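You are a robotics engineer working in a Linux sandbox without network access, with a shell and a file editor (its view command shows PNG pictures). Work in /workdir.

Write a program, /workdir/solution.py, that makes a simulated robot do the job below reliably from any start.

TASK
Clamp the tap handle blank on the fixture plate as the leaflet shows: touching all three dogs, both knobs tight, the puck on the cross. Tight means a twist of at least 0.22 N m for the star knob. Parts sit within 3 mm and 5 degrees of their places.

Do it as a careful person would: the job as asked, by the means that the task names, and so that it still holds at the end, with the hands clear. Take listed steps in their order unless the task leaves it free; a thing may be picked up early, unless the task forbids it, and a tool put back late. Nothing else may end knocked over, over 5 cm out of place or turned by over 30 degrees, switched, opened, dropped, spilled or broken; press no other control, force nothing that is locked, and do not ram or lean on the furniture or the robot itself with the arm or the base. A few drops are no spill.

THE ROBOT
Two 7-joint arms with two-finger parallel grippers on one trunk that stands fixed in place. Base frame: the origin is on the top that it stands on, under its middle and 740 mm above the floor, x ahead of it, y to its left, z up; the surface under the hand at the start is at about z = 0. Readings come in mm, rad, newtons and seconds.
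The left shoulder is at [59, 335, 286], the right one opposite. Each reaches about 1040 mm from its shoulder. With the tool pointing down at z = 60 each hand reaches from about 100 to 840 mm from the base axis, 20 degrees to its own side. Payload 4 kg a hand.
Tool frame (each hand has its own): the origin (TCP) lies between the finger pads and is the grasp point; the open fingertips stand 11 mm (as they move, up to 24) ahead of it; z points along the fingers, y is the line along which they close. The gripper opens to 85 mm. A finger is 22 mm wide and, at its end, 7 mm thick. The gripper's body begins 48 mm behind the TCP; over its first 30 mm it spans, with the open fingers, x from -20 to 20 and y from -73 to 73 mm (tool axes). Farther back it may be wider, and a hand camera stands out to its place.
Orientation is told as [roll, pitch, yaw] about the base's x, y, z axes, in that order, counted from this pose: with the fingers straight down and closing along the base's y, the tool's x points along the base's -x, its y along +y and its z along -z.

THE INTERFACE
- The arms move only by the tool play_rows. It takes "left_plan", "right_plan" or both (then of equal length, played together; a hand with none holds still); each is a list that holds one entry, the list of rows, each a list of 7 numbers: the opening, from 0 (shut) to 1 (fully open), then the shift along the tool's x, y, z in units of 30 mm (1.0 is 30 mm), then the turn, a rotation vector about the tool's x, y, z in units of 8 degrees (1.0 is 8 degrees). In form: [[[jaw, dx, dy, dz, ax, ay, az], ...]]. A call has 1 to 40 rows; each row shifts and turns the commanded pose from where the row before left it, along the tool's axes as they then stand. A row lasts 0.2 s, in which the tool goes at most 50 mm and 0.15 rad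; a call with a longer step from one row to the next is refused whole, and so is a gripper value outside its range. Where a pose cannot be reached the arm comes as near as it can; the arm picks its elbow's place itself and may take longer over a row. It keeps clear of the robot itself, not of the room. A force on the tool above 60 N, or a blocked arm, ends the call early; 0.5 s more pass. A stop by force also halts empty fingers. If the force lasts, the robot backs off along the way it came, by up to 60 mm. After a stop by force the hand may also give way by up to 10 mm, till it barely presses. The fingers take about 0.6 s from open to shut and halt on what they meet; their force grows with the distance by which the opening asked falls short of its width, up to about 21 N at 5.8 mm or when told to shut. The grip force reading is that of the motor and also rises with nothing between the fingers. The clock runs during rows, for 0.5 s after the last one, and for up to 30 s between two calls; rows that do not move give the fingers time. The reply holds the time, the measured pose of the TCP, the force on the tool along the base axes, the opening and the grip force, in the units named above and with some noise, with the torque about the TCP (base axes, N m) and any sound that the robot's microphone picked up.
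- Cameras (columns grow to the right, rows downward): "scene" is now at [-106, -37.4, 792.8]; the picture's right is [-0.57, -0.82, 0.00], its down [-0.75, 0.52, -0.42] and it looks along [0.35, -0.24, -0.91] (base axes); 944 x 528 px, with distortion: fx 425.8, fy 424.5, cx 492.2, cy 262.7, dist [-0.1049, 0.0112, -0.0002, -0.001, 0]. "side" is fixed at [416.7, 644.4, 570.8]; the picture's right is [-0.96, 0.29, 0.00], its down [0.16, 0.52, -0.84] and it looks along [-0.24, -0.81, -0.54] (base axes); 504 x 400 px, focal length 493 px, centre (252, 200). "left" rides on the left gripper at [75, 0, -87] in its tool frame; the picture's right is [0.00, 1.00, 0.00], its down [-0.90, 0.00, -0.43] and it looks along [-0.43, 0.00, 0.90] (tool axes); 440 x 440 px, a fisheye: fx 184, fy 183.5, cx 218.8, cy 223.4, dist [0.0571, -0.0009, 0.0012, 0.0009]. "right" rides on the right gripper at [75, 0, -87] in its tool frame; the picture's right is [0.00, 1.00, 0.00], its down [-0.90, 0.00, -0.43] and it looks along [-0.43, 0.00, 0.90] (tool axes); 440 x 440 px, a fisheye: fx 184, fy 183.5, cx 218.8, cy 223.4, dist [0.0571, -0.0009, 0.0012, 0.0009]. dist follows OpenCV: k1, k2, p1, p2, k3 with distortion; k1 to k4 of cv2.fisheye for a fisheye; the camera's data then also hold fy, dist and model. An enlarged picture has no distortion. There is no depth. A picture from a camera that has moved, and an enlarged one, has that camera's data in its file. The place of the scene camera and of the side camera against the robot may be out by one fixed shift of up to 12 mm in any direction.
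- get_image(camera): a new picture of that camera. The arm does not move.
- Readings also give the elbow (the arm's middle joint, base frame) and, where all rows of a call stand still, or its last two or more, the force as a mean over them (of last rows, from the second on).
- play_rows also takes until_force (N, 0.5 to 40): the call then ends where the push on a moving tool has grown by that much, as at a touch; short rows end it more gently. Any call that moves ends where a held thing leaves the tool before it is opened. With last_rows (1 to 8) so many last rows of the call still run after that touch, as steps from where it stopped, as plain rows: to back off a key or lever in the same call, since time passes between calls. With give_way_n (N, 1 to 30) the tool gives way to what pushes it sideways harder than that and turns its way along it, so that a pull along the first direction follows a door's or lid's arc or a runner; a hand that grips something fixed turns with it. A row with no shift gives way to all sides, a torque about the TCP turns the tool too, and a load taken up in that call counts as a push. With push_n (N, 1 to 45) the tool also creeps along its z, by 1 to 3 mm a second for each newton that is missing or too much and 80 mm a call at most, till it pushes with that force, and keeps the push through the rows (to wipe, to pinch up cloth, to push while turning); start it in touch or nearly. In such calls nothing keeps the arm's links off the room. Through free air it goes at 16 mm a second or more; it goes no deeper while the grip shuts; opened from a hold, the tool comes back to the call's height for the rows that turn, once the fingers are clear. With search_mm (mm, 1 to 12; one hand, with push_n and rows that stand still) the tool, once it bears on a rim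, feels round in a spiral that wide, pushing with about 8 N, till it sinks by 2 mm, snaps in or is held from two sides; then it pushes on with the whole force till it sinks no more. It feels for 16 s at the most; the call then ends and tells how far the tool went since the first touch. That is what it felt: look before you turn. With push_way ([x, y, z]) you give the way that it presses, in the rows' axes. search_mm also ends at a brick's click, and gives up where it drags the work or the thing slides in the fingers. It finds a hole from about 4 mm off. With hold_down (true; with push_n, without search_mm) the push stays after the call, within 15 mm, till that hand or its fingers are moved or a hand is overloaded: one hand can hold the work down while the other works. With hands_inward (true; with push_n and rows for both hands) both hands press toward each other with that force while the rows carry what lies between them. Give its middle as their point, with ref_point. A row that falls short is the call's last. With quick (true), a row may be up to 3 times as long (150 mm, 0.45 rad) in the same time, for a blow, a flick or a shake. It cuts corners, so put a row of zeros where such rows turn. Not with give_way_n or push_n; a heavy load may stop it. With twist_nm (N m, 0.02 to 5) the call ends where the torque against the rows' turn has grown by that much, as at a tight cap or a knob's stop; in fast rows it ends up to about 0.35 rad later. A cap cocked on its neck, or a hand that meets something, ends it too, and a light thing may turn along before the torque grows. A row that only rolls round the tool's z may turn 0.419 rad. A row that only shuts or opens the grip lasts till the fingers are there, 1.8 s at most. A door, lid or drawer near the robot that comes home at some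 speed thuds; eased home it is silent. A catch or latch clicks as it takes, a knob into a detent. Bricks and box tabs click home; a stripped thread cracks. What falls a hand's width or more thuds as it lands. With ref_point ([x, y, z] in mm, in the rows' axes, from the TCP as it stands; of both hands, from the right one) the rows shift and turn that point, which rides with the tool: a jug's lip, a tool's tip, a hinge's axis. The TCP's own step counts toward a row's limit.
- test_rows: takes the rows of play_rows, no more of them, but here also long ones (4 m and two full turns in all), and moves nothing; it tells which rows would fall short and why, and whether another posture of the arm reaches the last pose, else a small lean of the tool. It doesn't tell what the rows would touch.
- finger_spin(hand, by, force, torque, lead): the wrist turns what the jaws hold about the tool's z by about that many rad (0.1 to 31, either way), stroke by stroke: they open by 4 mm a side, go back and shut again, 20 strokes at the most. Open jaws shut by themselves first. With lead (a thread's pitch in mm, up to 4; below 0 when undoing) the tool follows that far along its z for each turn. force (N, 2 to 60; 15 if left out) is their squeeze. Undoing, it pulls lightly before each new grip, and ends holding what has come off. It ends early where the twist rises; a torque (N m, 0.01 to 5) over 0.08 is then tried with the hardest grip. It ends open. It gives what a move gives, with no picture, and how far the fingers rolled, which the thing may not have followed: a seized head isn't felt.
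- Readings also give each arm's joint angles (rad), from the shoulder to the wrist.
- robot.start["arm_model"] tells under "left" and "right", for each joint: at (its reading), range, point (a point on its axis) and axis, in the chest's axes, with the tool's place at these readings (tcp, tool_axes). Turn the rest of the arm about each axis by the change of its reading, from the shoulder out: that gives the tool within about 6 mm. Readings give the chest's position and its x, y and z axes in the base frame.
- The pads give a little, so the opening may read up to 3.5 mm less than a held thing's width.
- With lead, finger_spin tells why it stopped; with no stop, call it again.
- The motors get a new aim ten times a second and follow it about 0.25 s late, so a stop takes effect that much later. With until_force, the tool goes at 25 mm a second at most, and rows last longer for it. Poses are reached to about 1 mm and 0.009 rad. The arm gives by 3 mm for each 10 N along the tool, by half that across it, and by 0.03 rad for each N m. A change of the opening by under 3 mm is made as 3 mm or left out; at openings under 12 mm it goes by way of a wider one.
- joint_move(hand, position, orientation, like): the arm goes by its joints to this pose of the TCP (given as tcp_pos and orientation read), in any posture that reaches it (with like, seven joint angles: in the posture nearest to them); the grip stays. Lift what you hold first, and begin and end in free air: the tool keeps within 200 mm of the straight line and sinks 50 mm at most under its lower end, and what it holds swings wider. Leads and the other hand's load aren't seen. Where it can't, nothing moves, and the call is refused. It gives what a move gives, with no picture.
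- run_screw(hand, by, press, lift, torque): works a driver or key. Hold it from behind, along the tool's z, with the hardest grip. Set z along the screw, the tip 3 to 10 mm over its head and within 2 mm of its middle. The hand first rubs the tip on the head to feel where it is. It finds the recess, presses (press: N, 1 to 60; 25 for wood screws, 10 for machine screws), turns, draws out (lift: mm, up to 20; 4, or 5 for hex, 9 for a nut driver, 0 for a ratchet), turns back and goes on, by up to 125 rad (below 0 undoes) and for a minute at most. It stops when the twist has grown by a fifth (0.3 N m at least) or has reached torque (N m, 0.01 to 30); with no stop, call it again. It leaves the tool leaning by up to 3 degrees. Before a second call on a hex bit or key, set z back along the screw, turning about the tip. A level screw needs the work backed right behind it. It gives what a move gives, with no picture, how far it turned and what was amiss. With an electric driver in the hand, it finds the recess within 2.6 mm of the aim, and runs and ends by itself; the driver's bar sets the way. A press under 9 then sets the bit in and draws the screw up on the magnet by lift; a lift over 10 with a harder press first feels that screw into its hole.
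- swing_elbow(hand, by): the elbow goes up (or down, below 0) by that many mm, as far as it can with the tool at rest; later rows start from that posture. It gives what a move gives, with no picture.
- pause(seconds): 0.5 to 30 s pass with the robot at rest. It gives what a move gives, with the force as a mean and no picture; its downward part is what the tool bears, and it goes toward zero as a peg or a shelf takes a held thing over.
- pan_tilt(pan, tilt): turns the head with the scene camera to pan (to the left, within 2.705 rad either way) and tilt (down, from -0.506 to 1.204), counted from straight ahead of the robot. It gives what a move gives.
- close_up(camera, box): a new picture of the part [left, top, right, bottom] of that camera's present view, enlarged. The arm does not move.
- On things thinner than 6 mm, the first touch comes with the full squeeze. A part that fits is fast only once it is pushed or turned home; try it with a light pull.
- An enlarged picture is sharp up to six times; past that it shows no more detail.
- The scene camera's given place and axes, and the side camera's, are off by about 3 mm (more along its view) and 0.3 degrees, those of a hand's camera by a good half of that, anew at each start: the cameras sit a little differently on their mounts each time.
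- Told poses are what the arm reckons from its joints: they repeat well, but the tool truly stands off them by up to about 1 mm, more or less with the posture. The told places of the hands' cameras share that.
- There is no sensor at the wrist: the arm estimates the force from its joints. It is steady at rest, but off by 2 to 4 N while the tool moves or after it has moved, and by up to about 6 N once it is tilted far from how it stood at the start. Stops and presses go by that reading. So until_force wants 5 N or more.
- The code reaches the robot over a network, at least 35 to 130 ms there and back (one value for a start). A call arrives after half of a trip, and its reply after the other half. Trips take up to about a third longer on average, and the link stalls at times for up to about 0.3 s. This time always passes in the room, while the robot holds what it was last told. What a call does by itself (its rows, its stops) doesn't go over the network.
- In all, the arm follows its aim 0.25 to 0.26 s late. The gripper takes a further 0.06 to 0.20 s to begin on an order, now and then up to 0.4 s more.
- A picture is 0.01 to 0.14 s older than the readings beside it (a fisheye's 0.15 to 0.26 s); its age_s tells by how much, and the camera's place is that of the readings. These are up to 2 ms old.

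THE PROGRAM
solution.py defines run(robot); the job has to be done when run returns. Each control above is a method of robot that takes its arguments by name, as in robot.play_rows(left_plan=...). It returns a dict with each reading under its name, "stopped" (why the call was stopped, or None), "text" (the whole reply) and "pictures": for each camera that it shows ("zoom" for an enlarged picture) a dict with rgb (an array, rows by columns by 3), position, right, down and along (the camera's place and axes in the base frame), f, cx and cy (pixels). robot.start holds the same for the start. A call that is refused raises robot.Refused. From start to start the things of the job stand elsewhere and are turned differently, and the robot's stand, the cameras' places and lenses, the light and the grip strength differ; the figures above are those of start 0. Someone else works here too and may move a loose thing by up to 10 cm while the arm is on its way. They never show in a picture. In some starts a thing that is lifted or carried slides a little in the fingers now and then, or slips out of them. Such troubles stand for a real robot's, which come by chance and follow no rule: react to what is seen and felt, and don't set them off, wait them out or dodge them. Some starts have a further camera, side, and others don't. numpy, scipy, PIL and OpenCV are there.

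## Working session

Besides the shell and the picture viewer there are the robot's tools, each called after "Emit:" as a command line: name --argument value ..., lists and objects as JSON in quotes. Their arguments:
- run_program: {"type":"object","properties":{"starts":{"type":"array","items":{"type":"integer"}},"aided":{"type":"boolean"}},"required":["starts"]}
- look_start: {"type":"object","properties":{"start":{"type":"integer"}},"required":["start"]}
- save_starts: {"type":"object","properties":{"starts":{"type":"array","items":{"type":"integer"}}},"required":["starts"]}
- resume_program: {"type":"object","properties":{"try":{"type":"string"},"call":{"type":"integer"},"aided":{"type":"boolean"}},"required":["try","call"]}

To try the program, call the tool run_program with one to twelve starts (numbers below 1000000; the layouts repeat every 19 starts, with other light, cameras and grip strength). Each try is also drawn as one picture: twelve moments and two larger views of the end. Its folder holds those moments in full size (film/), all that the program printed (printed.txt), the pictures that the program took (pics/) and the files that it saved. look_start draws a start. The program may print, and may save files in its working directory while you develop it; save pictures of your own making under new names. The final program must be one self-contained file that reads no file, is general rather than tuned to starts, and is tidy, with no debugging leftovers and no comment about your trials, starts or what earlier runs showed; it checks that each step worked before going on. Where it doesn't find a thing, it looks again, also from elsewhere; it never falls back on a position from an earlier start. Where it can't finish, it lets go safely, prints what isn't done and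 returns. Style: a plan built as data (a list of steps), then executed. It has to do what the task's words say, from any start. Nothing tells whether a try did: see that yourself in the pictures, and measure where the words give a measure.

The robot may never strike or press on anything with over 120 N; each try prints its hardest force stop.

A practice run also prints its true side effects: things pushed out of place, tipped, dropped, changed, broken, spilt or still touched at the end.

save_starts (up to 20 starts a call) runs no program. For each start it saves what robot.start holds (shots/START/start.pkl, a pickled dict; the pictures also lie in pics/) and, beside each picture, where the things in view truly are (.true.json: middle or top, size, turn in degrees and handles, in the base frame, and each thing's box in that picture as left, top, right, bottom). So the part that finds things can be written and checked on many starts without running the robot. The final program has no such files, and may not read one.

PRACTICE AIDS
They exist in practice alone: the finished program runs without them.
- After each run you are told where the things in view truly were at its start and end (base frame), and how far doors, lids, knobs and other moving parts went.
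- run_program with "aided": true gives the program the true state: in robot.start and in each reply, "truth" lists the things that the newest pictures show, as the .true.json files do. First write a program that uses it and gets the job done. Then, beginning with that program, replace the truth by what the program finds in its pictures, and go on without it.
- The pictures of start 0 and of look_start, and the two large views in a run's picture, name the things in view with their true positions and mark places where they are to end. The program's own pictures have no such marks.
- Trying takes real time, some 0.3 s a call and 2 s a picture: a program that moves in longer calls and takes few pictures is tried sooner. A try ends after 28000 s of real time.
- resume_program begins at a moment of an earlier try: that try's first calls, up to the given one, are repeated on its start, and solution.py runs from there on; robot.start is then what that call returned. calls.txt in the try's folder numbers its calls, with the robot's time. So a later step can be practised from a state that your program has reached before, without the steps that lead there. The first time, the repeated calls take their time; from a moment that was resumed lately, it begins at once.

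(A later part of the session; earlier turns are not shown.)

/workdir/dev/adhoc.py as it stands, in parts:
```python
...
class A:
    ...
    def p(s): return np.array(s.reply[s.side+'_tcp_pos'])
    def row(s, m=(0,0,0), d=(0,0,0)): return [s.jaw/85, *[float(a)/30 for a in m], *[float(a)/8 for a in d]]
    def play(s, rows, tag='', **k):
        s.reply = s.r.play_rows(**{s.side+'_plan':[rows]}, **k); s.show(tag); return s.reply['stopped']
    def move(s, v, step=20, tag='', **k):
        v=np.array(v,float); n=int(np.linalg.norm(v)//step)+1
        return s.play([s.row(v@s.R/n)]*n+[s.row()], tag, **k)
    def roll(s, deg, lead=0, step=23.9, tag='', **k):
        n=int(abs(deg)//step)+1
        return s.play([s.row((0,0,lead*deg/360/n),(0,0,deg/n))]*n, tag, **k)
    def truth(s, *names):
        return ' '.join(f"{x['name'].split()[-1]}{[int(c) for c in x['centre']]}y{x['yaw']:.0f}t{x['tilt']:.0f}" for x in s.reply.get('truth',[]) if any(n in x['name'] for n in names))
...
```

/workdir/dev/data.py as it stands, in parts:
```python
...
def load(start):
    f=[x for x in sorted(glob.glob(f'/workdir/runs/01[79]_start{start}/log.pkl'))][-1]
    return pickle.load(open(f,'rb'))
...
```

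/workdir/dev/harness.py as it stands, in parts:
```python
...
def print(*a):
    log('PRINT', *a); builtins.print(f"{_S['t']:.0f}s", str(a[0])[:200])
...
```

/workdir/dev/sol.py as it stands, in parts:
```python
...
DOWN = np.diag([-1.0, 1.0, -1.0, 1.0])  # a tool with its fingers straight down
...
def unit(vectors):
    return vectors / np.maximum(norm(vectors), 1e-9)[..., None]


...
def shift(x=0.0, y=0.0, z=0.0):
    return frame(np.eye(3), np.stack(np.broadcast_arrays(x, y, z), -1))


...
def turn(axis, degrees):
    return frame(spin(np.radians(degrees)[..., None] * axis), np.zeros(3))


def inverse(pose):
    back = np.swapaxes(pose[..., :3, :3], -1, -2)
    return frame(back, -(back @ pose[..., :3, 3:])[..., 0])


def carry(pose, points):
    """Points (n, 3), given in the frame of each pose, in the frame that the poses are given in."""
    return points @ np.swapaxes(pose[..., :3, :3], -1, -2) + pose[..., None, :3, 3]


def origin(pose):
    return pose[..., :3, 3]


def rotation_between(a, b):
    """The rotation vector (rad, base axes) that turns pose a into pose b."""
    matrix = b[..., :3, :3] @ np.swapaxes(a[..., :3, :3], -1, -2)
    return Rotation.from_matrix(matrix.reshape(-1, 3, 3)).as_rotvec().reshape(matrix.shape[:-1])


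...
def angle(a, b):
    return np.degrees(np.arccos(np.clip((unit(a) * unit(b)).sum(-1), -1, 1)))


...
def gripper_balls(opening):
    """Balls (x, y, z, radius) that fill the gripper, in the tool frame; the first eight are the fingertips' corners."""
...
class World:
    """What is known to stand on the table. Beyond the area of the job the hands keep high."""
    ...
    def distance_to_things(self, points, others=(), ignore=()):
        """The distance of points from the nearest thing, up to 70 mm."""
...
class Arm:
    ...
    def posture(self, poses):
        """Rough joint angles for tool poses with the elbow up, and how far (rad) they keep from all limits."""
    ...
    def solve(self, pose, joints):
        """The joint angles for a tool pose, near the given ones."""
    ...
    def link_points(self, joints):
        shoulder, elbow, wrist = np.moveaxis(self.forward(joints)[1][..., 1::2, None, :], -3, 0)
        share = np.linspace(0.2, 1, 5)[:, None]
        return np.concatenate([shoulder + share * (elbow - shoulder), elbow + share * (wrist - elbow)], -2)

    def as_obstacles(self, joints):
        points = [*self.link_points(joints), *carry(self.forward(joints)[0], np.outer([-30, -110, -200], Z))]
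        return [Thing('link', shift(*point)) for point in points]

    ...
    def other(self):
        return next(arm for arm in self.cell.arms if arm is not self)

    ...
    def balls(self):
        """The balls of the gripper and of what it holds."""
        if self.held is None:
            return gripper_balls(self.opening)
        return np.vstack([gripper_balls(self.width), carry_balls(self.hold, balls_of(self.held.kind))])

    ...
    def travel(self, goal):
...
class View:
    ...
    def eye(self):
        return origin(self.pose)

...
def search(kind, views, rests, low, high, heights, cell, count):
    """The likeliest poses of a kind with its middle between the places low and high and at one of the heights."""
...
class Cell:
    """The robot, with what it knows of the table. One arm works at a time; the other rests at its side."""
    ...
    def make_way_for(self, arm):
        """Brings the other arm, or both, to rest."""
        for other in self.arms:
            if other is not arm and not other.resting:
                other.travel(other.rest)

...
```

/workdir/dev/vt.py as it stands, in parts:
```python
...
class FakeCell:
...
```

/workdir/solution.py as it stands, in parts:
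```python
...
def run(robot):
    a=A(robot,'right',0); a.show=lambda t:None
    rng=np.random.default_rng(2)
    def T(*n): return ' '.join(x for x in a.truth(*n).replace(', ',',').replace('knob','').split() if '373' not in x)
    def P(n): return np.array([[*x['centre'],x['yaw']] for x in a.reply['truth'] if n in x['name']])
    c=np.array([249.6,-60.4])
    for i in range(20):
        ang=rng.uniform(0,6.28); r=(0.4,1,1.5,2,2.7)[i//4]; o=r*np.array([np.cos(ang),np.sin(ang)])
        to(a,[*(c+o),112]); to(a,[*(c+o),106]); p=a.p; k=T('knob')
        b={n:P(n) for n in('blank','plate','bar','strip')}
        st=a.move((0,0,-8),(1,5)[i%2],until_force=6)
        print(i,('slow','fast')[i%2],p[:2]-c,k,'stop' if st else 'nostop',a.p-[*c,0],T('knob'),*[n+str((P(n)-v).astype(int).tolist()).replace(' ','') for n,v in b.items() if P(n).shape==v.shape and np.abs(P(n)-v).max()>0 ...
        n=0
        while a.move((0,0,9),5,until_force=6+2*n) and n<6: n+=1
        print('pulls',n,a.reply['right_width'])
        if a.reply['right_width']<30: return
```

```bash
cd /workdir; grep -n -B2 -A8 test_rows runs/017_start40/solution.py | head -50; grep -n test_rows -A3 dev/e6.py | head -20; cat > /tmp/x1.py <<'EOF'

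def to(a,p,tag='',**k): return a.move(np.array(p,float)-a.p,5,tag,**k)
def run(robot):
    a=A(robot,'right',0); a.show=lambda t:None
    rng=np.random.default_rng(3)
    def T(*n): return ' '.join(x for x in a.truth(*n).replace(', ',',').replace('knob','').split() if '373' not in x)
    def P(n): return np.array([[*x['centre'],x['yaw']] for x in a.reply['truth'] if n in x['name']])
    def test():
        a.roll(100,1.25); z=a.p[2]
        st=a.move((0,0,6),2,until_force=9); d=a.p[2]-z
        print(' | pull',bool(st),round(d,1),T('knob'),end='')
        if not st: a.move((0,0,-7),5,until_force=6)
        a.roll(-100 ,1.25); return st
    c=np.array([249.6,-60.4])
    for i in range(12):
        ang=rng.uniform(0,6.28); r=(1,1.5,3,3.5,4,5)[i//2]; o=r*np.array([np.cos(ang),np.sin(ang)])
        to(a,[*(c+o),112]); to(a,[*(c+o),106]); p=a.p; k=T('knob')
        b={n:P(n) for n in('blank','plate','bar','strip')}
        st=a.move((0,0,-9),5,until_force=6)
        print(i,p[:2]-c,k,'stop' if st else 'nostop',a.p-[*c,0],T('knob'),end='')
        if not test():
            t=a.reply['time_s']; a.play([a.row()]*3,push_n=10,search_mm=4,push_way=[0,0,1])
            print(' | search',round(a.reply['time_s']-t),a.p-[*c,0],(a.reply['stopped'] or '')[-70:],T('knob'),end=''); test()
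        print('',*[n+str((P(n)-v).astype(int).tolist()).replace(' ','') for n,v in b.items() if P(n).shape==v.shape and np.abs(P(n)-v).max()>0],end=' ')
        c=c+(P('plate')-b['plate'])[0,:2]
        n=0
        while a.move((0,0,9),5,until_force=8+2*n) and n<4: n+=1
        if n==4: a.roll(-40); a.move((0,0,9),5,until_force=15); a.roll(40)
        print('pulls',n,a.reply['right_width'])
        if a.reply['right_width']<30: return
    for m in ((0,0,100),(-100,400,0)):
        r=robot.test_rows(right_plan=[[a.row(np.array((0,0,50))@a.R),a.row(np.array(m)@a.R),a.row(np.array((-60,0,0))@a.R)]]); print([k for k in r if 'left' not in k and 'right' not in k],r['stopped'],r['text'][:700])
EOF
cat dev/adhoc.py /tmp/x1.py > solution.py
```

```text
408-
409-    def can_reach(self, poses):
410:        reply = self.cell.robot.test_rows(**{self.side + '_plan': [self.rows(poses, 120, 25)[:40]]})
411-        return 'would fall short' not in reply['text']
412-
413-    def travel(self, goal):
414-        path = self.route(goal)
415-        if path is None:
416-            raise Trouble(f'no free way for the {self.side} hand')
417-        self.go(*path)
418-
7:        r=robot.test_rows(**{h+'_plan':[rows]}); print(tag,'|',r['text'])
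8-    x.move('right',[400,-350,380],R0)
9-    x.go('right',[200,-700,300],Rz(-150)@R0)
10-    x.go('left',[260,-100,150],Rz(100)@R0)
```

Emit:
resume_program --try "028_start100" --call 406 --aided true

```text
start 100: the program ran to its end; ended at 893 s after 126 calls; force stops 0; side effects: star knob is still touched; picture: runs/032_start100/film.png
truly, at the start (base frame, mm): fixture plate middle [270.0, -150.0, 35.0], turned -90.0 degrees; brass stop dog middle [262.0, 41.0, 18.0], turned -121.0 degrees; brass stop dog middle [220.0, 258.0, 18.0], turned 22.0 degrees; brass stop dog middle [405.0, 9.0, 8.0], turned 1.0 degrees; fiberboard spoil strip middle [292.0, -557.0, 26.0], turned 0.0 degrees; walnut tap handle blank middle [292.0, -470.0, 34.0], turned 0.0 degrees; touch-off puck middle [314.0, 64.0, 20.0], turned 33.0 degrees; heel post middle [271.0, 262.0, 15.0], turned 178.0 degrees; clamp bar middle [231.0, -392.0, 28.0], turned -90.0 degrees; heel post middle [404.0, 103.0, 35.0], turned 166.0 degrees; clamp bar middle [351.0, -391.0, 28.0], turned -90.0 degrees; star knob middle [373.0, 228.0, 24.0], turned 27.0 degrees; star knob middle [386.0, 157.0, 24.0], turned -86.0 degrees; fixture leaflet middle [569.0, -278.0, 133.0], turned -93.0 degrees; pin board middle [290.0, 150.0, 14.0], turned -90.0 degrees; stock board middle [292.0, -472.0, 11.0], turned -90.0 degrees
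truly, at the end (base frame, mm): fixture plate middle [267.0, -150.0, 35.0], turned -89.0 degrees; brass stop dog middle [290.0, -14.0, 22.0], turned -123.0 degrees; brass stop dog middle [337.0, -104.0, 22.0], turned 17.0 degrees; brass stop dog middle [339.0, -239.0, 22.0], turned 39.0 degrees; fiberboard spoil strip middle [300.0, -147.0, 22.0], turned 92.0 degrees; walnut tap handle blank middle [295.0, -154.0, 38.0], turned 94.0 degrees; touch-off puck middle [314.0, 64.0, 20.0], turned 33.0 degrees; heel post middle [204.0, -241.0, 27.0], turned -112.0 degrees; clamp bar middle [245.0, -241.0, 56.0], turned -90.0 degrees; heel post middle [201.0, -61.0, 27.0], turned 76.0 degrees; clamp bar middle [241.0, -60.0, 56.0], turned -90.0 degrees; star knob middle [373.0, 228.0, 24.0], turned 27.0 degrees; star knob middle [246.0, -60.0, 90.0], turned -92.0 degrees; pin board middle [290.0, 150.0, 14.0], turned -90.0 degrees; folded green t-shirt middle [144.0, 666.0, 29.0], turned -89.0 degrees; folded green t-shirt middle [161.0, 671.0, 9.0], turned -91.0 degrees
[ -1.5  -0.6 100.6] [248,-61,81]y-90t0 | pull True 0.0 [248,-61,80]y170t0 blank[[1,0,0,0]] strip[[1,0,0,0]] pulls 0 37.2
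4 [1.6 1.8] [251,-59,87]y-90t1 stop [  1.7   1.9 101.2] [251,-58,82]y-90t1 | pull False 5.0 [252,-59,87]y170t0 | search 11 [-1.2 -0.3 99.9]  or is held from two sides; the commanded pose is now the measured one [248,-61,81]y-90t0 | pull True 0.0 [248,-61,80]y170t0 plate[[0,0,0,-1]] bar[[0,0,0,0],[1,0,0,0]] strip[[0,1,0,-1]] pulls 0 37.2
5 [-2.9  1. ] [247,-59,86]y-90t1 stop [-2.4  0.1 99.9] [248,-60,81]y-90t0 | pull True 0.0 [248,-60,80]y170t0 blank[[-1,0,0,0]] plate[[0,1,0,1]] bar[[0,1,0,0],[-1,1,0,0]] strip[[-1,0,0,1]] pulls 0 37.6
6 [-3.6  0.5] [246,-59,86]y-90t1 stop [-2.6 -0.4 99.7] [247,-60,81]y-91t0 | pull True 0.0 [247,-60,80]y170t0 blank[[-7,2,0,3]] plate[[-1,0,0,0]] bar[[-1,1,0,0],[-2,2,0,1]] strip[[-3,1,0,0]] pulls 0 37.6
7 [2.  2.7] [251,-57,87]y-90t1 stop [  1.8   2.8 100.4] [250,-57,81]y-90t1 | pull False 5.1 [251,-57,87]y170t1 | search 17 [-0.9 -0.1 98.6]  [248,-60,81]y-91t0 | pull True 0.0 [248,-60,80]y169t0 blank[[1,0,0,0]] plate[[1,0,0,0]] bar[[0,0,0,0],[1,0,0,0]] strip[[1,0,0,0]] pulls 4 37.2
8 [-0.5 -4.6] [249,-64,88]y-91t0 stop [-0.5 -4.4 98.9] [249,-64,82]y-91t0 | pull False 5.0 [250,-64,87]y169t1 | search 17 [-3.9 -1.  97.1]  [246,-60,81]y-91t0 | pull True 0.0 [246,-60,80]y170t0 blank[[-1,0,0,1]] plate[[-1,0,0,0]] bar[[0,0,0,0],[0,-1,0,0]] strip[[-1,0,0,0]] pulls 0 37.2
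9 [3.  2.5] [252,-57,90]y-91t1 nostop [ 2.8  2.9 97.5] [252,-56,82]y-91t1 | pull False 4.5 [252,-57,86]y169t1 | search 6 [ 7.4  3.8 89.5]  or is held from two sides; the commanded pose is now the measured one [257,-55,74]y-91t0 | pull False 5.7 [257,-56,79]y169t2 pulls 0 37.2
10 [-3.5  2.8] [246,-56,90]y-91t0 nostop [-3.4  2.4 97.7] [246,-57,82]y-91t0 | pull False 4.8 [246,-57,86]y169t2 | search 9 [-2.9 -0.9 96.6]  or is held from two sides; the commanded pose is now the measured one [246,-60,81]y-91t0 | pull True 0.1 [246,-60,80]y169t0 blank[[0,1,0,-1]] plate[[1,0,0,0]] strip[[1,0,0,0]] pulls 0 37.2
11 [-5.  -0.9] [245,-60,89]y-91t1 stop [-4.3 -1.  97. ] [246,-60,81]y-91t0 | pull True 0.0 [246,-60,80]y169t0 blank[[0,0,0,1]] plate[[-1,0,0,0]] pulls 0 37.2
['stopped', 'text', 'every row is in reach', 'truth', 'pictures'] None every row is in reach
['stopped', 'text', 'truth', 'pictures'] None right hand would fall short: row 2, 3 (row 2: the arm would meet the other arm; short by 89.0 mm and 0.0 rad; no clear posture reaches the last pose from here)
```

```bash
cd /workdir; cat > /tmp/x2.py <<'EOF'

import pickle
def run(robot):
    c=Cell(robot); c.make_way_for(None)
    rng=np.random.default_rng(0); out=[]
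    L,R=c.arms
    for arm,home in ((R,(300,150,380)),(L,(330,200,380))):
        c.make_way_for(arm)
        arm.travel(shift(*home)@turn(Z,180)@DOWN)
        for i in range(330):
            mast=i%3==2
            centre=np.zeros(3) if mast else np.r_[L.shoulder[:2],0]
            az=np.radians(rng.uniform(-60,60) if mast else rng.uniform(-80,20)); d=np.array([np.cos(az),np.sin(az),0])
            z=rng.choice([30,45,70,120]); yaw=rng.uniform(60,300); lean=rng.choice([0,0,15,30,45]); la=az+np.radians(rng.uniform(-60,60))
            ori=turn(np.cross(Z,[np.cos(la),np.sin(la),0]),float(lean))@turn(Z,yaw)@DOWN
            arm.opening=float(rng.choice([20,30,47]))
            a=shift(*(centre+260*d+z*Z))@ori; b=shift(*(centre+50*d+z*Z))@ori
            poses=[arm.pose,shift(z=200)@a,a,b]
            rows=[]
            for p,q in zip(poses,poses[1:]):
                ch=inverse(p)@q; rows.append(arm.row(origin(ch),np.degrees(rotation_between(np.eye(4),ch))))
            t=robot.test_rows(**{arm.side+'_plan':[rows]})['text']
            out.append((arm.side,mast,a,b,arm.opening,t,arm.other.joints))
        arm.opening=85
    pickle.dump((out,{k:v for k,v in robot.start.items() if k!='truth'}),open('probe.pkl','wb'))
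    for o in out[:8]+out[330:336]: print(o[5][:250])
EOF
cat dev/sol.py /tmp/x2.py > solution.py
```

```text
(no output)
```

Emit:
run_program --starts '[2]' --aided true

```text
start 2: the program ran to its end; ended at 61 s after 665 calls; force stops 0; side effects: none; picture: runs/033_start2/film.png
truly, at the start (base frame, mm): fixture plate middle [220.0, -100.0, 35.0], turned -90.0 degrees; brass stop dog middle [284.0, 282.0, 30.0], turned 72.0 degrees; brass stop dog middle [279.0, 244.0, 30.0], turned 173.0 degrees; brass stop dog middle [269.0, 103.0, 30.0], turned -154.0 degrees; fiberboard spoil strip middle [315.0, -543.0, 26.0], turned -2.0 degrees; walnut tap handle blank middle [317.0, -456.0, 34.0], turned -2.0 degrees; touch-off puck middle [322.0, 105.0, 20.0], turned -11.0 degrees; heel post middle [90.0, 264.0, 11.0], turned -93.0 degrees; clamp bar middle [259.0, -376.0, 28.0], turned -92.0 degrees; heel post middle [271.0, 145.0, 35.0], turned -169.0 degrees; clamp bar middle [379.0, -380.0, 28.0], turned -92.0 degrees; star knob middle [364.0, 263.0, 24.0], turned -146.0 degrees; star knob middle [218.0, 136.0, 24.0], turned 83.0 degrees; fixture leaflet middle [497.0, -72.0, 133.0], turned -86.0 degrees; green t-shirt middle [498.0, 678.0, 48.0], its own corners (two of the hem, then the upper outer ends) [[592.0, 686.0, 7.0], [487.0, 658.0, 6.0], [579.0, 807.0, 16.0], [567.0, 618.0, 5.0]], the middle of its top edge [388.0, 710.0, 9.0], 12% lying open; shirt tub middle [490.0, 700.0, 43.0], turned -90.0 degrees
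truly, at the end (base frame, mm): fixture plate middle [220.0, -100.0, 35.0], turned -90.0 degrees; brass stop dog middle [284.0, 282.0, 30.0], turned 72.0 degrees; brass stop dog middle [279.0, 244.0, 30.0], turned 173.0 degrees; brass stop dog middle [269.0, 103.0, 30.0], turned -154.0 degrees; fiberboard spoil strip middle [315.0, -543.0, 26.0], turned -2.0 degrees; walnut tap handle blank middle [317.0, -456.0, 34.0], turned -2.0 degrees; touch-off puck middle [322.0, 105.0, 20.0], turned -11.0 degrees; heel post middle [90.0, 264.0, 11.0], turned -93.0 degrees; clamp bar middle [259.0, -376.0, 28.0], turned -92.0 degrees; heel post middle [271.0, 145.0, 35.0], turned -169.0 degrees; clamp bar middle [379.0, -380.0, 28.0], turned -92.0 degrees; star knob middle [364.0, 263.0, 24.0], turned -146.0 degrees; star knob middle [218.0, 136.0, 24.0], turned 83.0 degrees; blue towel middle [122.0, -697.0, 24.0], its own corners [[117.0, -642.0, 1.0], [-6.0, -675.0, 15.0], [116.0, -745.0, 48.0], [248.0, -610.0, 1.0]], 22% lying open; stock board middle [317.0, -458.0, 11.0], turned -92.0 degrees; pin board middle [250.0, 200.0, 14.0], turned -93.0 degrees
the arm would meet the robot's body; short by 83.0 mm and 0.0 rad; no clear posture reaches the last pose from here)
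right hand would fall short: row 1, 2, 3 (row 1: joint 6 at its end (1 is at the shoulder); short by 181.0 mm and 0.681 rad; no clear posture reaches the last pose from here)
right hand would fall short: row 1, 2, 3 (row 1: the arm would meet the other arm; short by 92.0 mm and 0.995 rad; no clear posture reaches the last pose from here; it does with the tool turned by [-0.122, 0.349, -0.367] rad about the base axes)
right hand would fall short: row 3 (row 3: the arm would meet the robot's body; short by 80.0 mm and 0.0 rad; no clear posture reaches the last pose from here)
right hand would fall short: row 3 (row 3: the arm would meet the robot's body; short by 58.0 mm and 0.0 rad; no clear posture reaches the last pose from here)
right hand would fall short: row 3 (row 3: the arm would meet the robot's body; short by 14.0 mm and 0.0 rad; no clear posture reaches the last pose from here; it does with the tool turned by [0.227, 0.105, -0.087] rad about the base axes)
right hand would fall short: row 1, 2, 3 (row 1: joint 6 at its end (1 is at the shoulder); short by 216.0 mm and 0.593 rad; no clear posture reaches the last pose from here)
right hand would fall short: row 2, 3 (row 2: joint 4 at its end (1 is at the shoulder); short by 50.0 mm and 0.0 rad; no clear posture reaches the last pose from here)
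left hand would fall short: row 3 (row 3: joint 4 at its end (1 is at the shoulder); short by 108.0 mm and 0.0 rad; no clear posture reaches the last pose from here)
left hand would fall short: row 3 (row 3: joint 4 at its end (1 is at the shoulder); short by 176.0 mm and 0.0 rad; no clear posture reaches the last pose from here)
left hand would fall short: row 3 (row 3: the arm would meet the robot's body; short by 55.0 mm and 0.0 rad; no clear posture reaches the last pose from here)
left hand would fall short: row 3 (row 3: joint 4 at its end (1 is at the shoulder); short by 93.0 mm and 0.0 rad; no clear posture reaches the last pose from here)
left hand would fall short: row 3 (row 3: joint 4 at its end (1 is at the shoulder); short by 178.0 mm and 0.0 rad; no clear posture reaches the last pose from here)
left hand would fall short: row 3 (row 3: the arm would meet the robot's body; short by 20.0 mm and 0.0 rad; no clear posture reaches the last pose from here; it does with the tool turned by [-0.07, 0.244, 0.0] rad about the base axes)
```

```bash
cd /workdir/dev; sed -n 1,40p tq.py | cut -c1-200; cat > tg.py <<'EOF'
from tq import *
import re
out,start=pickle.load(open('../runs/033_start2/probe.pkl','rb'))
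c=FakeCell(start); arms={a.side:a for a in c.arms}
rows=[]
for side,mast,a,b,op,t,oj in out:
    m=re.search(r'row 3 \(row 3: (.*?); short by ([\d.]+) mm and ([\d.]+)',t)
    if not m or 'fall short: row 3' not in t or 'meet' not in m[1]: continue
    d=unit(origin(a-b)); p=shift(*(d*float(m[2])))@b; arm=arms[side]; balls=gripper_balls(op)
    pts=carry(p,balls[:,:3]); j=arm.solve(p,arm.posture(p)[0])
    def cl(things,pts,r):
        D=World(things).distance_to_things(pts)-r; return D.min(),D.argmin()
    col=cl([c.trunk[0]] if mast else [arms['left'].column],pts,balls[:,3]); oth=cl(arm.other.as_obstacles(oj),pts,balls[:,3])
    lk=cl([x for x in c.trunk if x is not arm.column]+arm.other.as_obstacles(oj),arm.link_points(j),50)
    rows.append((side,mast,m[1][-12:],round(col[0]),balls[col[1]].round().astype(int).tolist(),round(pts[col[1],2]),round(oth[0]),round(lk[0]),op,origin(p).round().astype(int).tolist(),round(angle(p[:3,2],-Z))))
for key in sorted({r[:3] for r in rows}):
    R=sorted([r for r in rows if r[:3]==key],key=lambda r:-min(r[3],r[6])); print(key,len(R),np.percentile([min(r[3],r[6]) for r in R],[0,10,50,90,100]))
    for r in R[:9]+R[-2:]: print('   ',*r[3:])
EOF
python tg.py
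```

```text
from vt import *
WS={**pickle.load(open('worlds0.pkl','rb')),**pickle.load(open('worlds1.pkl','rb'))}
def cell(lay):
    st=[s for s in WS if s%19==lay][0]; c=FakeCell(WS[st]['start'])
    for k,p in WS[st]['things']: c.world.add(Thing(k,p))
    return c,Worker(c,PLAN[1:-1])
def why(arm,poses,balls,ignore):
    W=arm.cell.world; P=carry(poses,balls[:,:3]); out={}
    out['limits']=(W.distance_to_limits(P,0)-balls[:,3]).min()
    for t in W.things+arm.cell.trunk:
        if t in ignore: continue
        d=(World([t]).distance_to_things(P)-balls[:,3]).min(); out[t.kind]=min(out.get(t.kind,99),d)
    return {k:round(float(v),1) for k,v in out.items() if v<8}
def explain(arm,thing,pose,G,room=9,roll=0,n=6,skip=1):
    grips,costs=G.tools,G.costs
    o=Options(arm,thing,pose,G,G.width+room,roll)
    tot=o.cost+costs[:,None]; print(arm.side,thing.kind,'grips',len(grips),'finite',np.isfinite(tot).sum())
    for k in np.argsort(tot.ravel())[:n*skip:skip]:
        g,i=np.unravel_index(k,tot.shape); T=o.tools[g,i]; h=backed_off(T,o.open)
        e=np.array([*(T@shift(z=-np.array([0,8,20,40]))),h,*(T@o.rolls)]); l=shift(z=np.array([0,12,30,60,90]))@T
        print('  ',round(tot[g,i],1),origin(T),'lean',round(angle(T[:3,2],-Z)),why(arm,e,o.open,[thing]),why(arm,l,o.shut,[thing]),arm.posture(np.array([T,h,l[-1],*(T@o.rolls)]))[1],arm.link_clearance
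('left', False, "robot's body") 58 [-23.  -17.   13.5  23.   24. ]
    24 [0, 0, -185, 46] 161 24 20 30.0 [172, 338, 30] 45
    24 [0, 0, -185, 46] 201 24 -38 47.0 [142, 151, 70] 45
    24 [0, 0, -185, 46] 176 24 20 20.0 [169, 313, 45] 45
    24 [0, 0, -185, 46] 205 24 20 30.0 [172, 330, 45] 30
    24 [0, 0, -185, 46] 205 24 20 20.0 [167, 356, 45] 30
    23 [-4, 22, 10, 6] 119 24 20 30.0 [162, 288, 120] 45
    23 [4, 22, 10, 6] 122 24 20 30.0 [167, 306, 120] 45
    23 [4, -22, 10, 6] 116 24 20 30.0 [160, 283, 120] 45
    21 [11, 22, 23, 0] 19 24 20 30.0 [164, 298, 30] 30
    -23 [-11, 10, 24, 0] 23 24 20 20.0 [111, 347, 30] 45
    -23 [-11, 10, 24, 0] 113 24 20 20.0 [111, 303, 120] 45
('left', True, "robot's body") 70 [-37.  -26.  -18.   -3.9   7. ]
    7 [11, -30, 21, 0] 26 24 20 47.0 [85, -53, 30] 30
    5 [0, -29, -30, 14] 60 24 20 30.0 [96, -43, 30] 30
    3 [-38, 0, -98, 20] 143 24 3 30.0 [60, -71, 45] 0
    -1 [0, 31, -69, 17] 116 24 20 20.0 [105, 15, 45] 15
    -2 [0, -29, -30, 14] 80 24 20 30.0 [99, 7, 45] 15
    -3 [0, 38, -32, 14] 76 24 20 47.0 [95, -34, 30] 30
    -3 [11, -30, 21, 0] 28 24 20 47.0 [71, -37, 30] 30
    -4 [0, -29, -30, 14] 70 24 20 30.0 [89, -7, 30] 30
    -4 [4, -17, 11, 6] 109 24 -1 20.0 [56, -57, 120] 0
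    -33 [0, -24, -29, 14] 99 24 0 20.0 [58, -42, 70] 0
    -37 [0, 34, -20, 11] 90 24 -5 47.0 [52, 25, 70] 0
('right', False, 'he other arm') 38 [-10.   -7.    0.5   4.3   8. ]
    8 [-38, 0, -98, 20] 218 16 12 47.0 [108, 228, 120] 0
    6 [-38, 0, -98, 20] 218 13 9 20.0 [103, 229, 120] 0
    6 [57, -28, -155, 27] 286 21 20 20.0 [101, 225, 120] 15
    5 [-38, 0, -98, 20] 128 15 7 47.0 [123, 236, 30] 0
    4 [-38, 0, -98, 20] 218 14 10 47.0 [139, 246, 120] 0
    4 [0, 0, -185, 46] 305 6 2 47.0 [125, 246, 120] 0
    4 [-38, 0, -98, 20] 128 17 7 30.0 [96, 223, 30] 0
    4 [-38, 0, -98, 20] 224 24 20 47.0 [90, 244, 120] 15
    3 [0, 0, -185, 46] 255 5 1 47.0 [130, 252, 70] 0
    -2 [0, 0, -185, 46] 305 -8 -12 20.0 [151, 288, 120] 0
    -10 [57, -28, -155, 27] 225 16 12 20.0 [147, 252, 70] 0
('right', False, "robot's body") 110 [-18.   -5.   11.5  24.   24. ]
    24 [0, 0, -185, 46] 255 24 20 20.0 [188, 293, 70] 0
    24 [0, 24, -29, 14] 75 24 20 20.0 [129, 247, 45] 15
    24 [0, 0, -185, 46] 249 24 20 30.0 [139, 243, 70] 15
    24 [0, 0, -185, 46] 161 24 -66 20.0 [120, 111, 30] 45
    24 [0, 0, -185, 46] 224 24 20 20.0 [164, 270, 45] 15
    24 [0, 0, -185, 46] 249 24 20 20.0 [122, 231, 70] 15
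    24 [0, 0, -185, 46] 209 24 20 20.0 [85, 211, 30] 15
    24 [0, 0, -185, 46] 299 24 20 30.0 [168, 273, 120] 15
    24 [0, 0, -185, 46] 209 24 20 20.0 [113, 227, 30] 15
    -13 [-11, -24, 21, 0] 32 24 20 47.0 [74, 270, 45] 30
    -18 [-11, -10, 24, 0] 102 24 20 20.0 [72, 272, 120] 45
('right', True, "robot's body") 58 [-33.  -29.  -16.   -0.7   8. ]
    8 [0, 29, -30, 14] 57 24 20 30.0 [104, 1, 30] 45
    6 [-38, 0, -98, 20] 143 24 13 20.0 [72, 71, 45] 0
    4 [0, 41, -88, 18] 118 24 17 47.0 [76, 71, 30] 0
    3 [0, 32, -49, 15] 125 24 20 30.0 [47, 74, 70] 15
    2 [0, 25, -18, 11] 50 24 20 30.0 [84, 63, 30] 45
    0 [0, 29, -30, 14] 65 24 20 30.0 [86, 66, 30] 15
    -1 [4, 30, -1, 6] 48 24 20 47.0 [98, -19, 30] 45
    -1 [-38, 0, -98, 20] 128 24 20 47.0 [81, 63, 30] 0
    -1 [0, 31, -69, 17] 116 24 20 20.0 [72, 75, 45] 15
    -31 [0, 29, -30, 14] 85 24 20 30.0 [53, 24, 45] 30
    -33 [-4, 22, 1, 6] 79 24 20 30.0 [57, 3, 70] 30
```

```bash
cd /workdir; wc -l src/*.py; cat src/p1*.py src/p2*.py
```

```text
  101 src/p1_geometry.py
  233 src/p2_shapes.py
  241 src/p3_arm.py
   46 src/p4_camera.py
  404 src/p5_vision.py
  185 src/p6_grips.py
  251 src/p7_cell.py
  428 src/p8_work.py
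   47 src/p9_plan.py
 1936 total
"""Clamp the tap handle blank on the fixture plate, in the order that the leaflet gives.

Poses are 4x4 matrices in the base frame. Lengths are in mm; angles are in degrees, joint angles in rad.
"""
import copy
import functools
import itertools
from collections import Counter
from dataclasses import dataclass

import cv2
import numpy as np
from scipy.spatial.transform import Rotation


class Trouble(Exception):
    """A move or a step did not turn out as meant."""


# ---------------------------------------------------------------- geometry

X, Y, Z = np.eye(3)
DOWN = np.diag([-1.0, 1.0, -1.0, 1.0])  # a tool with its fingers straight down


def norm(vectors):
    return np.linalg.norm(vectors, axis=-1)


def unit(vectors):
    return vectors / np.maximum(norm(vectors), 1e-9)[..., None]


def frame(axes, origin):
    pose = np.zeros(np.broadcast_shapes(np.shape(axes)[:-2], np.shape(origin)[:-1]) + (4, 4))
    pose[..., :3, :3], pose[..., :3, 3], pose[..., 3, 3] = axes, origin, 1
    return pose


def shift(x=0.0, y=0.0, z=0.0):
    return frame(np.eye(3), np.stack(np.broadcast_arrays(x, y, z), -1))


def spin(vectors):
    """The rotation matrices of rotation vectors (rad)."""
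    vectors = np.asarray(vectors, float)
    return Rotation.from_rotvec(vectors.reshape(-1, 3)).as_matrix().reshape(vectors.shape + (3,))


def turn(axis, degrees):
    return frame(spin(np.radians(degrees)[..., None] * axis), np.zeros(3))


def inverse(pose):
    back = np.swapaxes(pose[..., :3, :3], -1, -2)
    return frame(back, -(back @ pose[..., :3, 3:])[..., 0])


def carry(pose, points):
    """Points (n, 3), given in the frame of each pose, in the frame that the poses are given in."""
    return points @ np.swapaxes(pose[..., :3, :3], -1, -2) + pose[..., None, :3, 3]


def origin(pose):
    return pose[..., :3, 3]


def rotation_between(a, b):
    """The rotation vector (rad, base axes) that turns pose a into pose b."""
    matrix = b[..., :3, :3] @ np.swapaxes(a[..., :3, :3], -1, -2)
    return Rotation.from_matrix(matrix.reshape(-1, 3, 3)).as_rotvec().reshape(matrix.shape[:-1])


def apart(a, b):
    """How far two poses are apart, in mm and in degrees."""
    trace = (a[..., :3, :3] * b[..., :3, :3]).sum((-1, -2))
    return norm(origin(a) - origin(b)), np.degrees(np.arccos(np.clip((trace - 1) / 2, -1, 1)))


def angle(a, b):
    return np.degrees(np.arccos(np.clip((unit(a) * unit(b)).sum(-1), -1, 1)))


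def tilt(pose):
    return angle(pose[..., :3, 2], Z)


def heading(pose):
    return np.degrees(np.arctan2(pose[..., 1, 0], pose[..., 0, 0]))


def best_of(rated):
    """Of pairs of a score and a candidate, the one with the highest score."""
    return max(rated, key=lambda pair: pair[0], default=(0, None))


def grid(*values):
    """All combinations of the values, as one flat array for each."""
    return [axis.ravel() for axis in np.meshgrid(*values, indexing='ij')]


# ---------------------------------------------------------------- the things of the job

@dataclass(frozen=True)
class Solid:
    """An upright prism: a box or, if round, a cylinder, which may have lobes. A box may slope down to its nose."""
    x: float
    y: float
    half_x: float
    half_y: float
    low: float
    high: float
    round: bool = False
    colour: str = ''
    lobe_depth: float = 0.0
    bevel: float = 0.0
    nose: tuple = (0.0, 0.0)  # length and drop of the slope


def box(length, width, low, high, x=0.0, y=0.0, **looks):
    return Solid(x, y, length / 2, width / 2, low, high, **looks)


def rod(diameter, low, high, x=0.0, y=0.0, **looks):
    return Solid(x, y, diameter / 2, diameter / 2, low, high, True, **looks)


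def circle(diameter, x, y, z, lobe_depth=0.0):
    around = np.linspace(0, 2 * np.pi, 49)
    radius = diameter / 2 - lobe_depth * np.sin(3 * around) ** 2
    return np.c_[x + radius * np.cos(around), y + radius * np.sin(around), np.full(49, z)]


PLATE_TOP = 18.0
STUDS = [(-90, -20), (90, -20)]
HOLES = [(u, v) for u in range(-135, 136, 45) for v in (-65, -20, 25, 70) if (u, v) not in STUDS]
FIXTURES = ('plate', 'board', 'leaflet')
PARTS = {'blank': 1, 'strip': 1, 'bar': 2, 'puck': 1, 'dog': 3, 'knob': 2, 'post': 2}  # how many there are of each
SYMMETRY = {'plate': 360, 'blank': 180, 'strip': 180, 'bar': 360, 'puck': 15, 'dog': 15, 'knob': 60, 'post': 15}
WIDTHS = {'blank': 55, 'strip': 55, 'bar': 24, 'puck': 30, 'dog': 16, 'knob': 37.5, 'post': 22}  # between the fingers

SOLIDS = {
    'plate': [box(320, 180, 0, PLATE_TOP)] + [rod(8, PLATE_TOP, 70, *stud) for stud in STUDS],
    'board': [box(230, 200, 0, 12, colour='plywood'), box(40, 170, 12, 28, -80, 0), box(40, 110, 12, 28, -10, 30),
              rod(7, 12, 22, 70, -28), rod(7, 12, 22, 70, 52)],
    'leaflet': [box(308, 420, -2, 0, 154)],
    'dog': [rod(16, 0, 22, colour='brass', bevel=0.3), rod(9.5, -13.5, 0, colour='brass')],
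    'post': [rod(22, 0, 32, colour='grey', bevel=0.2), rod(9.5, -13.5, 0, colour='grey')],
    'knob': [rod(41.8, 11.5, 23, colour='grey', lobe_depth=5, bevel=0.5), rod(18, 0, 11.5)],
    'puck': [rod(30, 0, 12, colour='blue', bevel=0.2), rod(24.7, 12, 16)],
    'strip': [box(250, 55, 0, 8, colour='fibreboard')],
    'blank': [box(250, 55, 0, 24, colour='walnut')],
    'bar': [box(103, 24, 0, 12, -4.5, colour='red', nose=(17, 9))],
    'column': [rod(112, 0, 345)],
    'mast': [rod(110, 0, 55), box(170, 76, 50, 120, -15), rod(130, 110, 900, -55)],
    'link': [rod(112, -56, 56)],
}
MARKS = {  # lines that show on a thing's upper side
    'plate': [circle(10, *hole, PLATE_TOP) for hole in HOLES],
    'board': [circle(10.5, *hole, 28) for hole in ((-80, -60), (-80, 0), (-80, 60), (-10, 0), (-10, 60))],
    'blank': [circle(diameter, 0, 0, 24) for diameter in (37.7, 41.9)],
    'bar': [circle(9.6, 0, 0, 12), np.array([[30, -12, 12], [30, 12, 12]])],
}
FACES = {  # the height and the colour of an upper and a lower face
    'puck': [(16, 'steel'), (0, 'blue')], 'knob': [(23, 'grey'), (0, 'brass')],
}
EXTENT = {kind: max(np.hypot(abs(s.x) + s.half_x, abs(s.y) + s.half_y) for s in solids) + 20
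          for kind, solids in SOLIDS.items()}


def is_round(kind):
    return SOLIDS[kind][0].round


def attitudes(tilts, step=360, spins=(0,)):
    """Ways to stand or lie: spun about the own axis, then tilted toward azimuths a step apart."""
    tilts, azimuths, spins = grid(tilts, np.arange(0, 360, step), spins)
    return (turn(Z, azimuths) @ turn(Y, tilts) @ turn(Z, spins))[(tilts % 180 > 0) | (azimuths == 0)]


@dataclass(eq=False)
class Thing:
    kind: str
    pose: np.ndarray

    @property
    def centre(self):
        solid = SOLIDS[self.kind][0]
        return (self.pose @ [solid.x, solid.y, (solid.low + solid.high) / 2, 1])[:3]

    def turn_by(self, vector):
        """Turns the thing about its centre by a rotation vector (rad)."""
        self.pose = frame(spin(vector), self.centre) @ shift(*-self.centre) @ self.pose


def solid_distance(solid, points):
    """The signed distance from a solid of points given in its thing's frame."""
    def outside(a, b):
        return np.sqrt(np.maximum(a, 0) ** 2 + np.maximum(b, 0) ** 2) + np.minimum(np.maximum(a, b), 0)

    x, y, z = points[..., 0] - solid.x, points[..., 1] - solid.y, points[..., 2]
    if solid.round:
        side = np.sqrt(x * x + y * y) - solid.half_x
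        if solid.lobe_depth:
            side += solid.lobe_depth * np.sin(3 * np.arctan2(y, x)) ** 2
    else:
        side = outside(np.abs(x) - solid.half_x, np.abs(y) - solid.half_y)
    nose, drop = solid.nose
    top = solid.high - drop * np.clip((x - solid.half_x) / nose + 1, 0, 1) if nose else solid.high
    return outside(side, np.maximum(solid.low - z, z - top))


@functools.cache
def rims_of(solid):
    """The closed upper and lower outline of a solid."""
    if solid.round:
        return (circle(2 * (solid.half_x - solid.bevel), solid.x, solid.y, solid.high - solid.bevel / 2, solid.lobe_depth),
                circle(2 * solid.half_x, solid.x, solid.y, solid.low, solid.lobe_depth))
    x, y, (nose, drop) = solid.half_x, solid.half_y, solid.nose
    side = [(-x, y, 0), (x - nose, y, 0), (x, y, -drop)] if nose else [(-x, y, 0), (x, y, 0)]
    upper = np.array([*(np.array(side) * [1, -1, 1]), *side[::-1], (-x, -y, 0)]) + [solid.x, solid.y, solid.high]
    return upper, upper * [1, 1, 0] + solid.low * Z


@functools.cache
def balls_of(kind):
    """Balls (x, y, z, radius) that fill a thing."""
    balls = []
    for solid in SOLIDS[kind]:
        half = np.array([solid.half_x, solid.half_y, (solid.high - solid.low) / 2])
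        radius = min(half.min(), 8)
        spans = [np.linspace(radius - h, h - radius, int(np.ceil((h - radius) / 7)) + 1) for h in half]
        points = np.stack(grid(*spans), -1)
        if solid.round:
            points[:, :2] = unit(points[:, :2]) * np.abs(points[:, :2]).max(1, keepdims=True)
        balls += [[*point, radius] for point in points + [solid.x, solid.y, (solid.high + solid.low) / 2]]
    return np.array(balls)


def carry_balls(pose, balls):
    return np.c_[carry(pose, balls[:, :3]), balls[:, 3]]


def fingertip(opening):
    """How far the fingertips stand ahead of the TCP."""
    return np.sqrt(57.1 ** 2 - (opening / 2 - 5) ** 2) - 32.9


def gripper_balls(opening):
    """Balls (x, y, z, radius) that fill the gripper, in the tool frame; the first eight are the fingertips' corners."""
    tip, half = fingertip(opening), opening / 2
    knuckle, link = np.array([half + 14, tip - 53]), np.array([30 + opening / 4.2, -88])
    finger = [(x, half + y, tip, 0) for x in (-11, 11) for y in (0, 7)]
    finger += [(x, half + 3.5, tip - z, 3.5) for x in (-7.5, 0, 7.5) for z in (3.5, 9, 15, 22, 29, 36)]
    finger += [(x, half + 7, tip - z, 6.5) for x in (-4.5, 4.5) for z in (13, 22, 31)]
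    finger += [(0, half + 10, tip - 41, 11)]
    finger += [(0, *(knuckle + share * (link - knuckle)), 14 + 4 * share) for share in (0, 0.33, 0.67, 1)]
    balls = [(x, side * y, z, radius) for x, y, z, radius in finger for side in (1, -1)]
    balls += [(0, y, z, 21) for y in (-20, 0, 20) for z in (-68, -88)]
    balls += [(0, 0, -118, 40), (0, 0, -145, 40), (-38, 0, -98, 20), (-38, 0, -114, 20), (52, 0, -105, 18),
              (83, 0, -100, 24)]
    balls += [(57, y, -155, 27) for y in (-28, 0, 28)] + [(0, 0, z, 46) for z in (-185, -225, -265, -310)]
    return np.array(balls, float)


def lowest(poses, balls):
    """The height of the lowest point of balls that ride with the poses."""
    heights = (poses[..., 2, :3] @ ball[:3] - ball[3] for ball in balls)
    return functools.reduce(np.minimum, heights) + poses[..., 2, 3]


class World:
    """What is known to stand on the table. Beyond the area of the job the hands keep high."""

    def __init__(self, things=()):
        self.things = list(things)
        self.lost = []  # things that are no longer where they were last known to be
        self.area = None

    def all(self, kind):
        return [thing for thing in self.things if thing.kind == kind]

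    @property
    def plate(self):
        return self.all('plate')[0]

    def add(self, thing):
        self.things.append(thing)
        if thing.kind != 'leaflet':
            places = carry(thing.pose, np.vstack(rims_of(SOLIDS[thing.kind][0])))[:, :2]
            corners = np.vstack([places - 100, places + 100, *(() if self.area is None else self.area)])
            self.area = corners.min(0), corners.max(0)

    def forget(self, thing):
        self.things.remove(thing)
        self.lost.append(thing)

    def without(self, thing):
        return World(other for other in self.things if other is not thing)

    def missing(self, kind):
        return PARTS[kind] - len(self.all(kind))

    def distance_to_limits(self, points, floor):
        """The distance of points from a floor over the table and from the limits that the hands keep within."""
        x, y, z = np.moveaxis(points, -1, 0)
        if self.area is None:
            above = z - 270
        else:
            inside = np.minimum(points[..., :2] - self.area[0], self.area[1] - points[..., :2]).min(-1)
            above = np.minimum(z - floor, np.maximum(inside, z - 170))
        return np.minimum(above, np.minimum(640 - x, 830 - np.abs(y)))

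    def distance_to_things(self, points, others=(), ignore=()):
        """The distance of points from the nearest thing, up to 70 mm."""
        flat = points.reshape(-1, 3)
        nearest = np.full(len(flat), 70.0)
        bounds = flat[:, :2].min(0), flat[:, :2].max(0)
        for thing in [*self.things, *others]:
            place = origin(thing.pose)[:2]
            if thing in ignore or norm(place - np.clip(place, *bounds)) > EXTENT[thing.kind] + 70:
                continue
            local = carry(inverse(thing.pose), flat)
            for solid in SOLIDS[thing.kind]:
                near = np.flatnonzero((np.abs(local[:, 0] - solid.x) < solid.half_x + 70)
                                      & (np.abs(local[:, 1] - solid.y) < solid.half_y + 70)
                                      & (local[:, 2] < solid.high + 70))
                nearest[near] = np.minimum(nearest[near], solid_distance(solid, local[near]))
        return nearest.reshape(points.shape[:-1])

    def distance(self, points, others=(), ignore=(), floor=0.0):
        return np.minimum(self.distance_to_limits(points, floor), self.distance_to_things(points, others, ignore))
```

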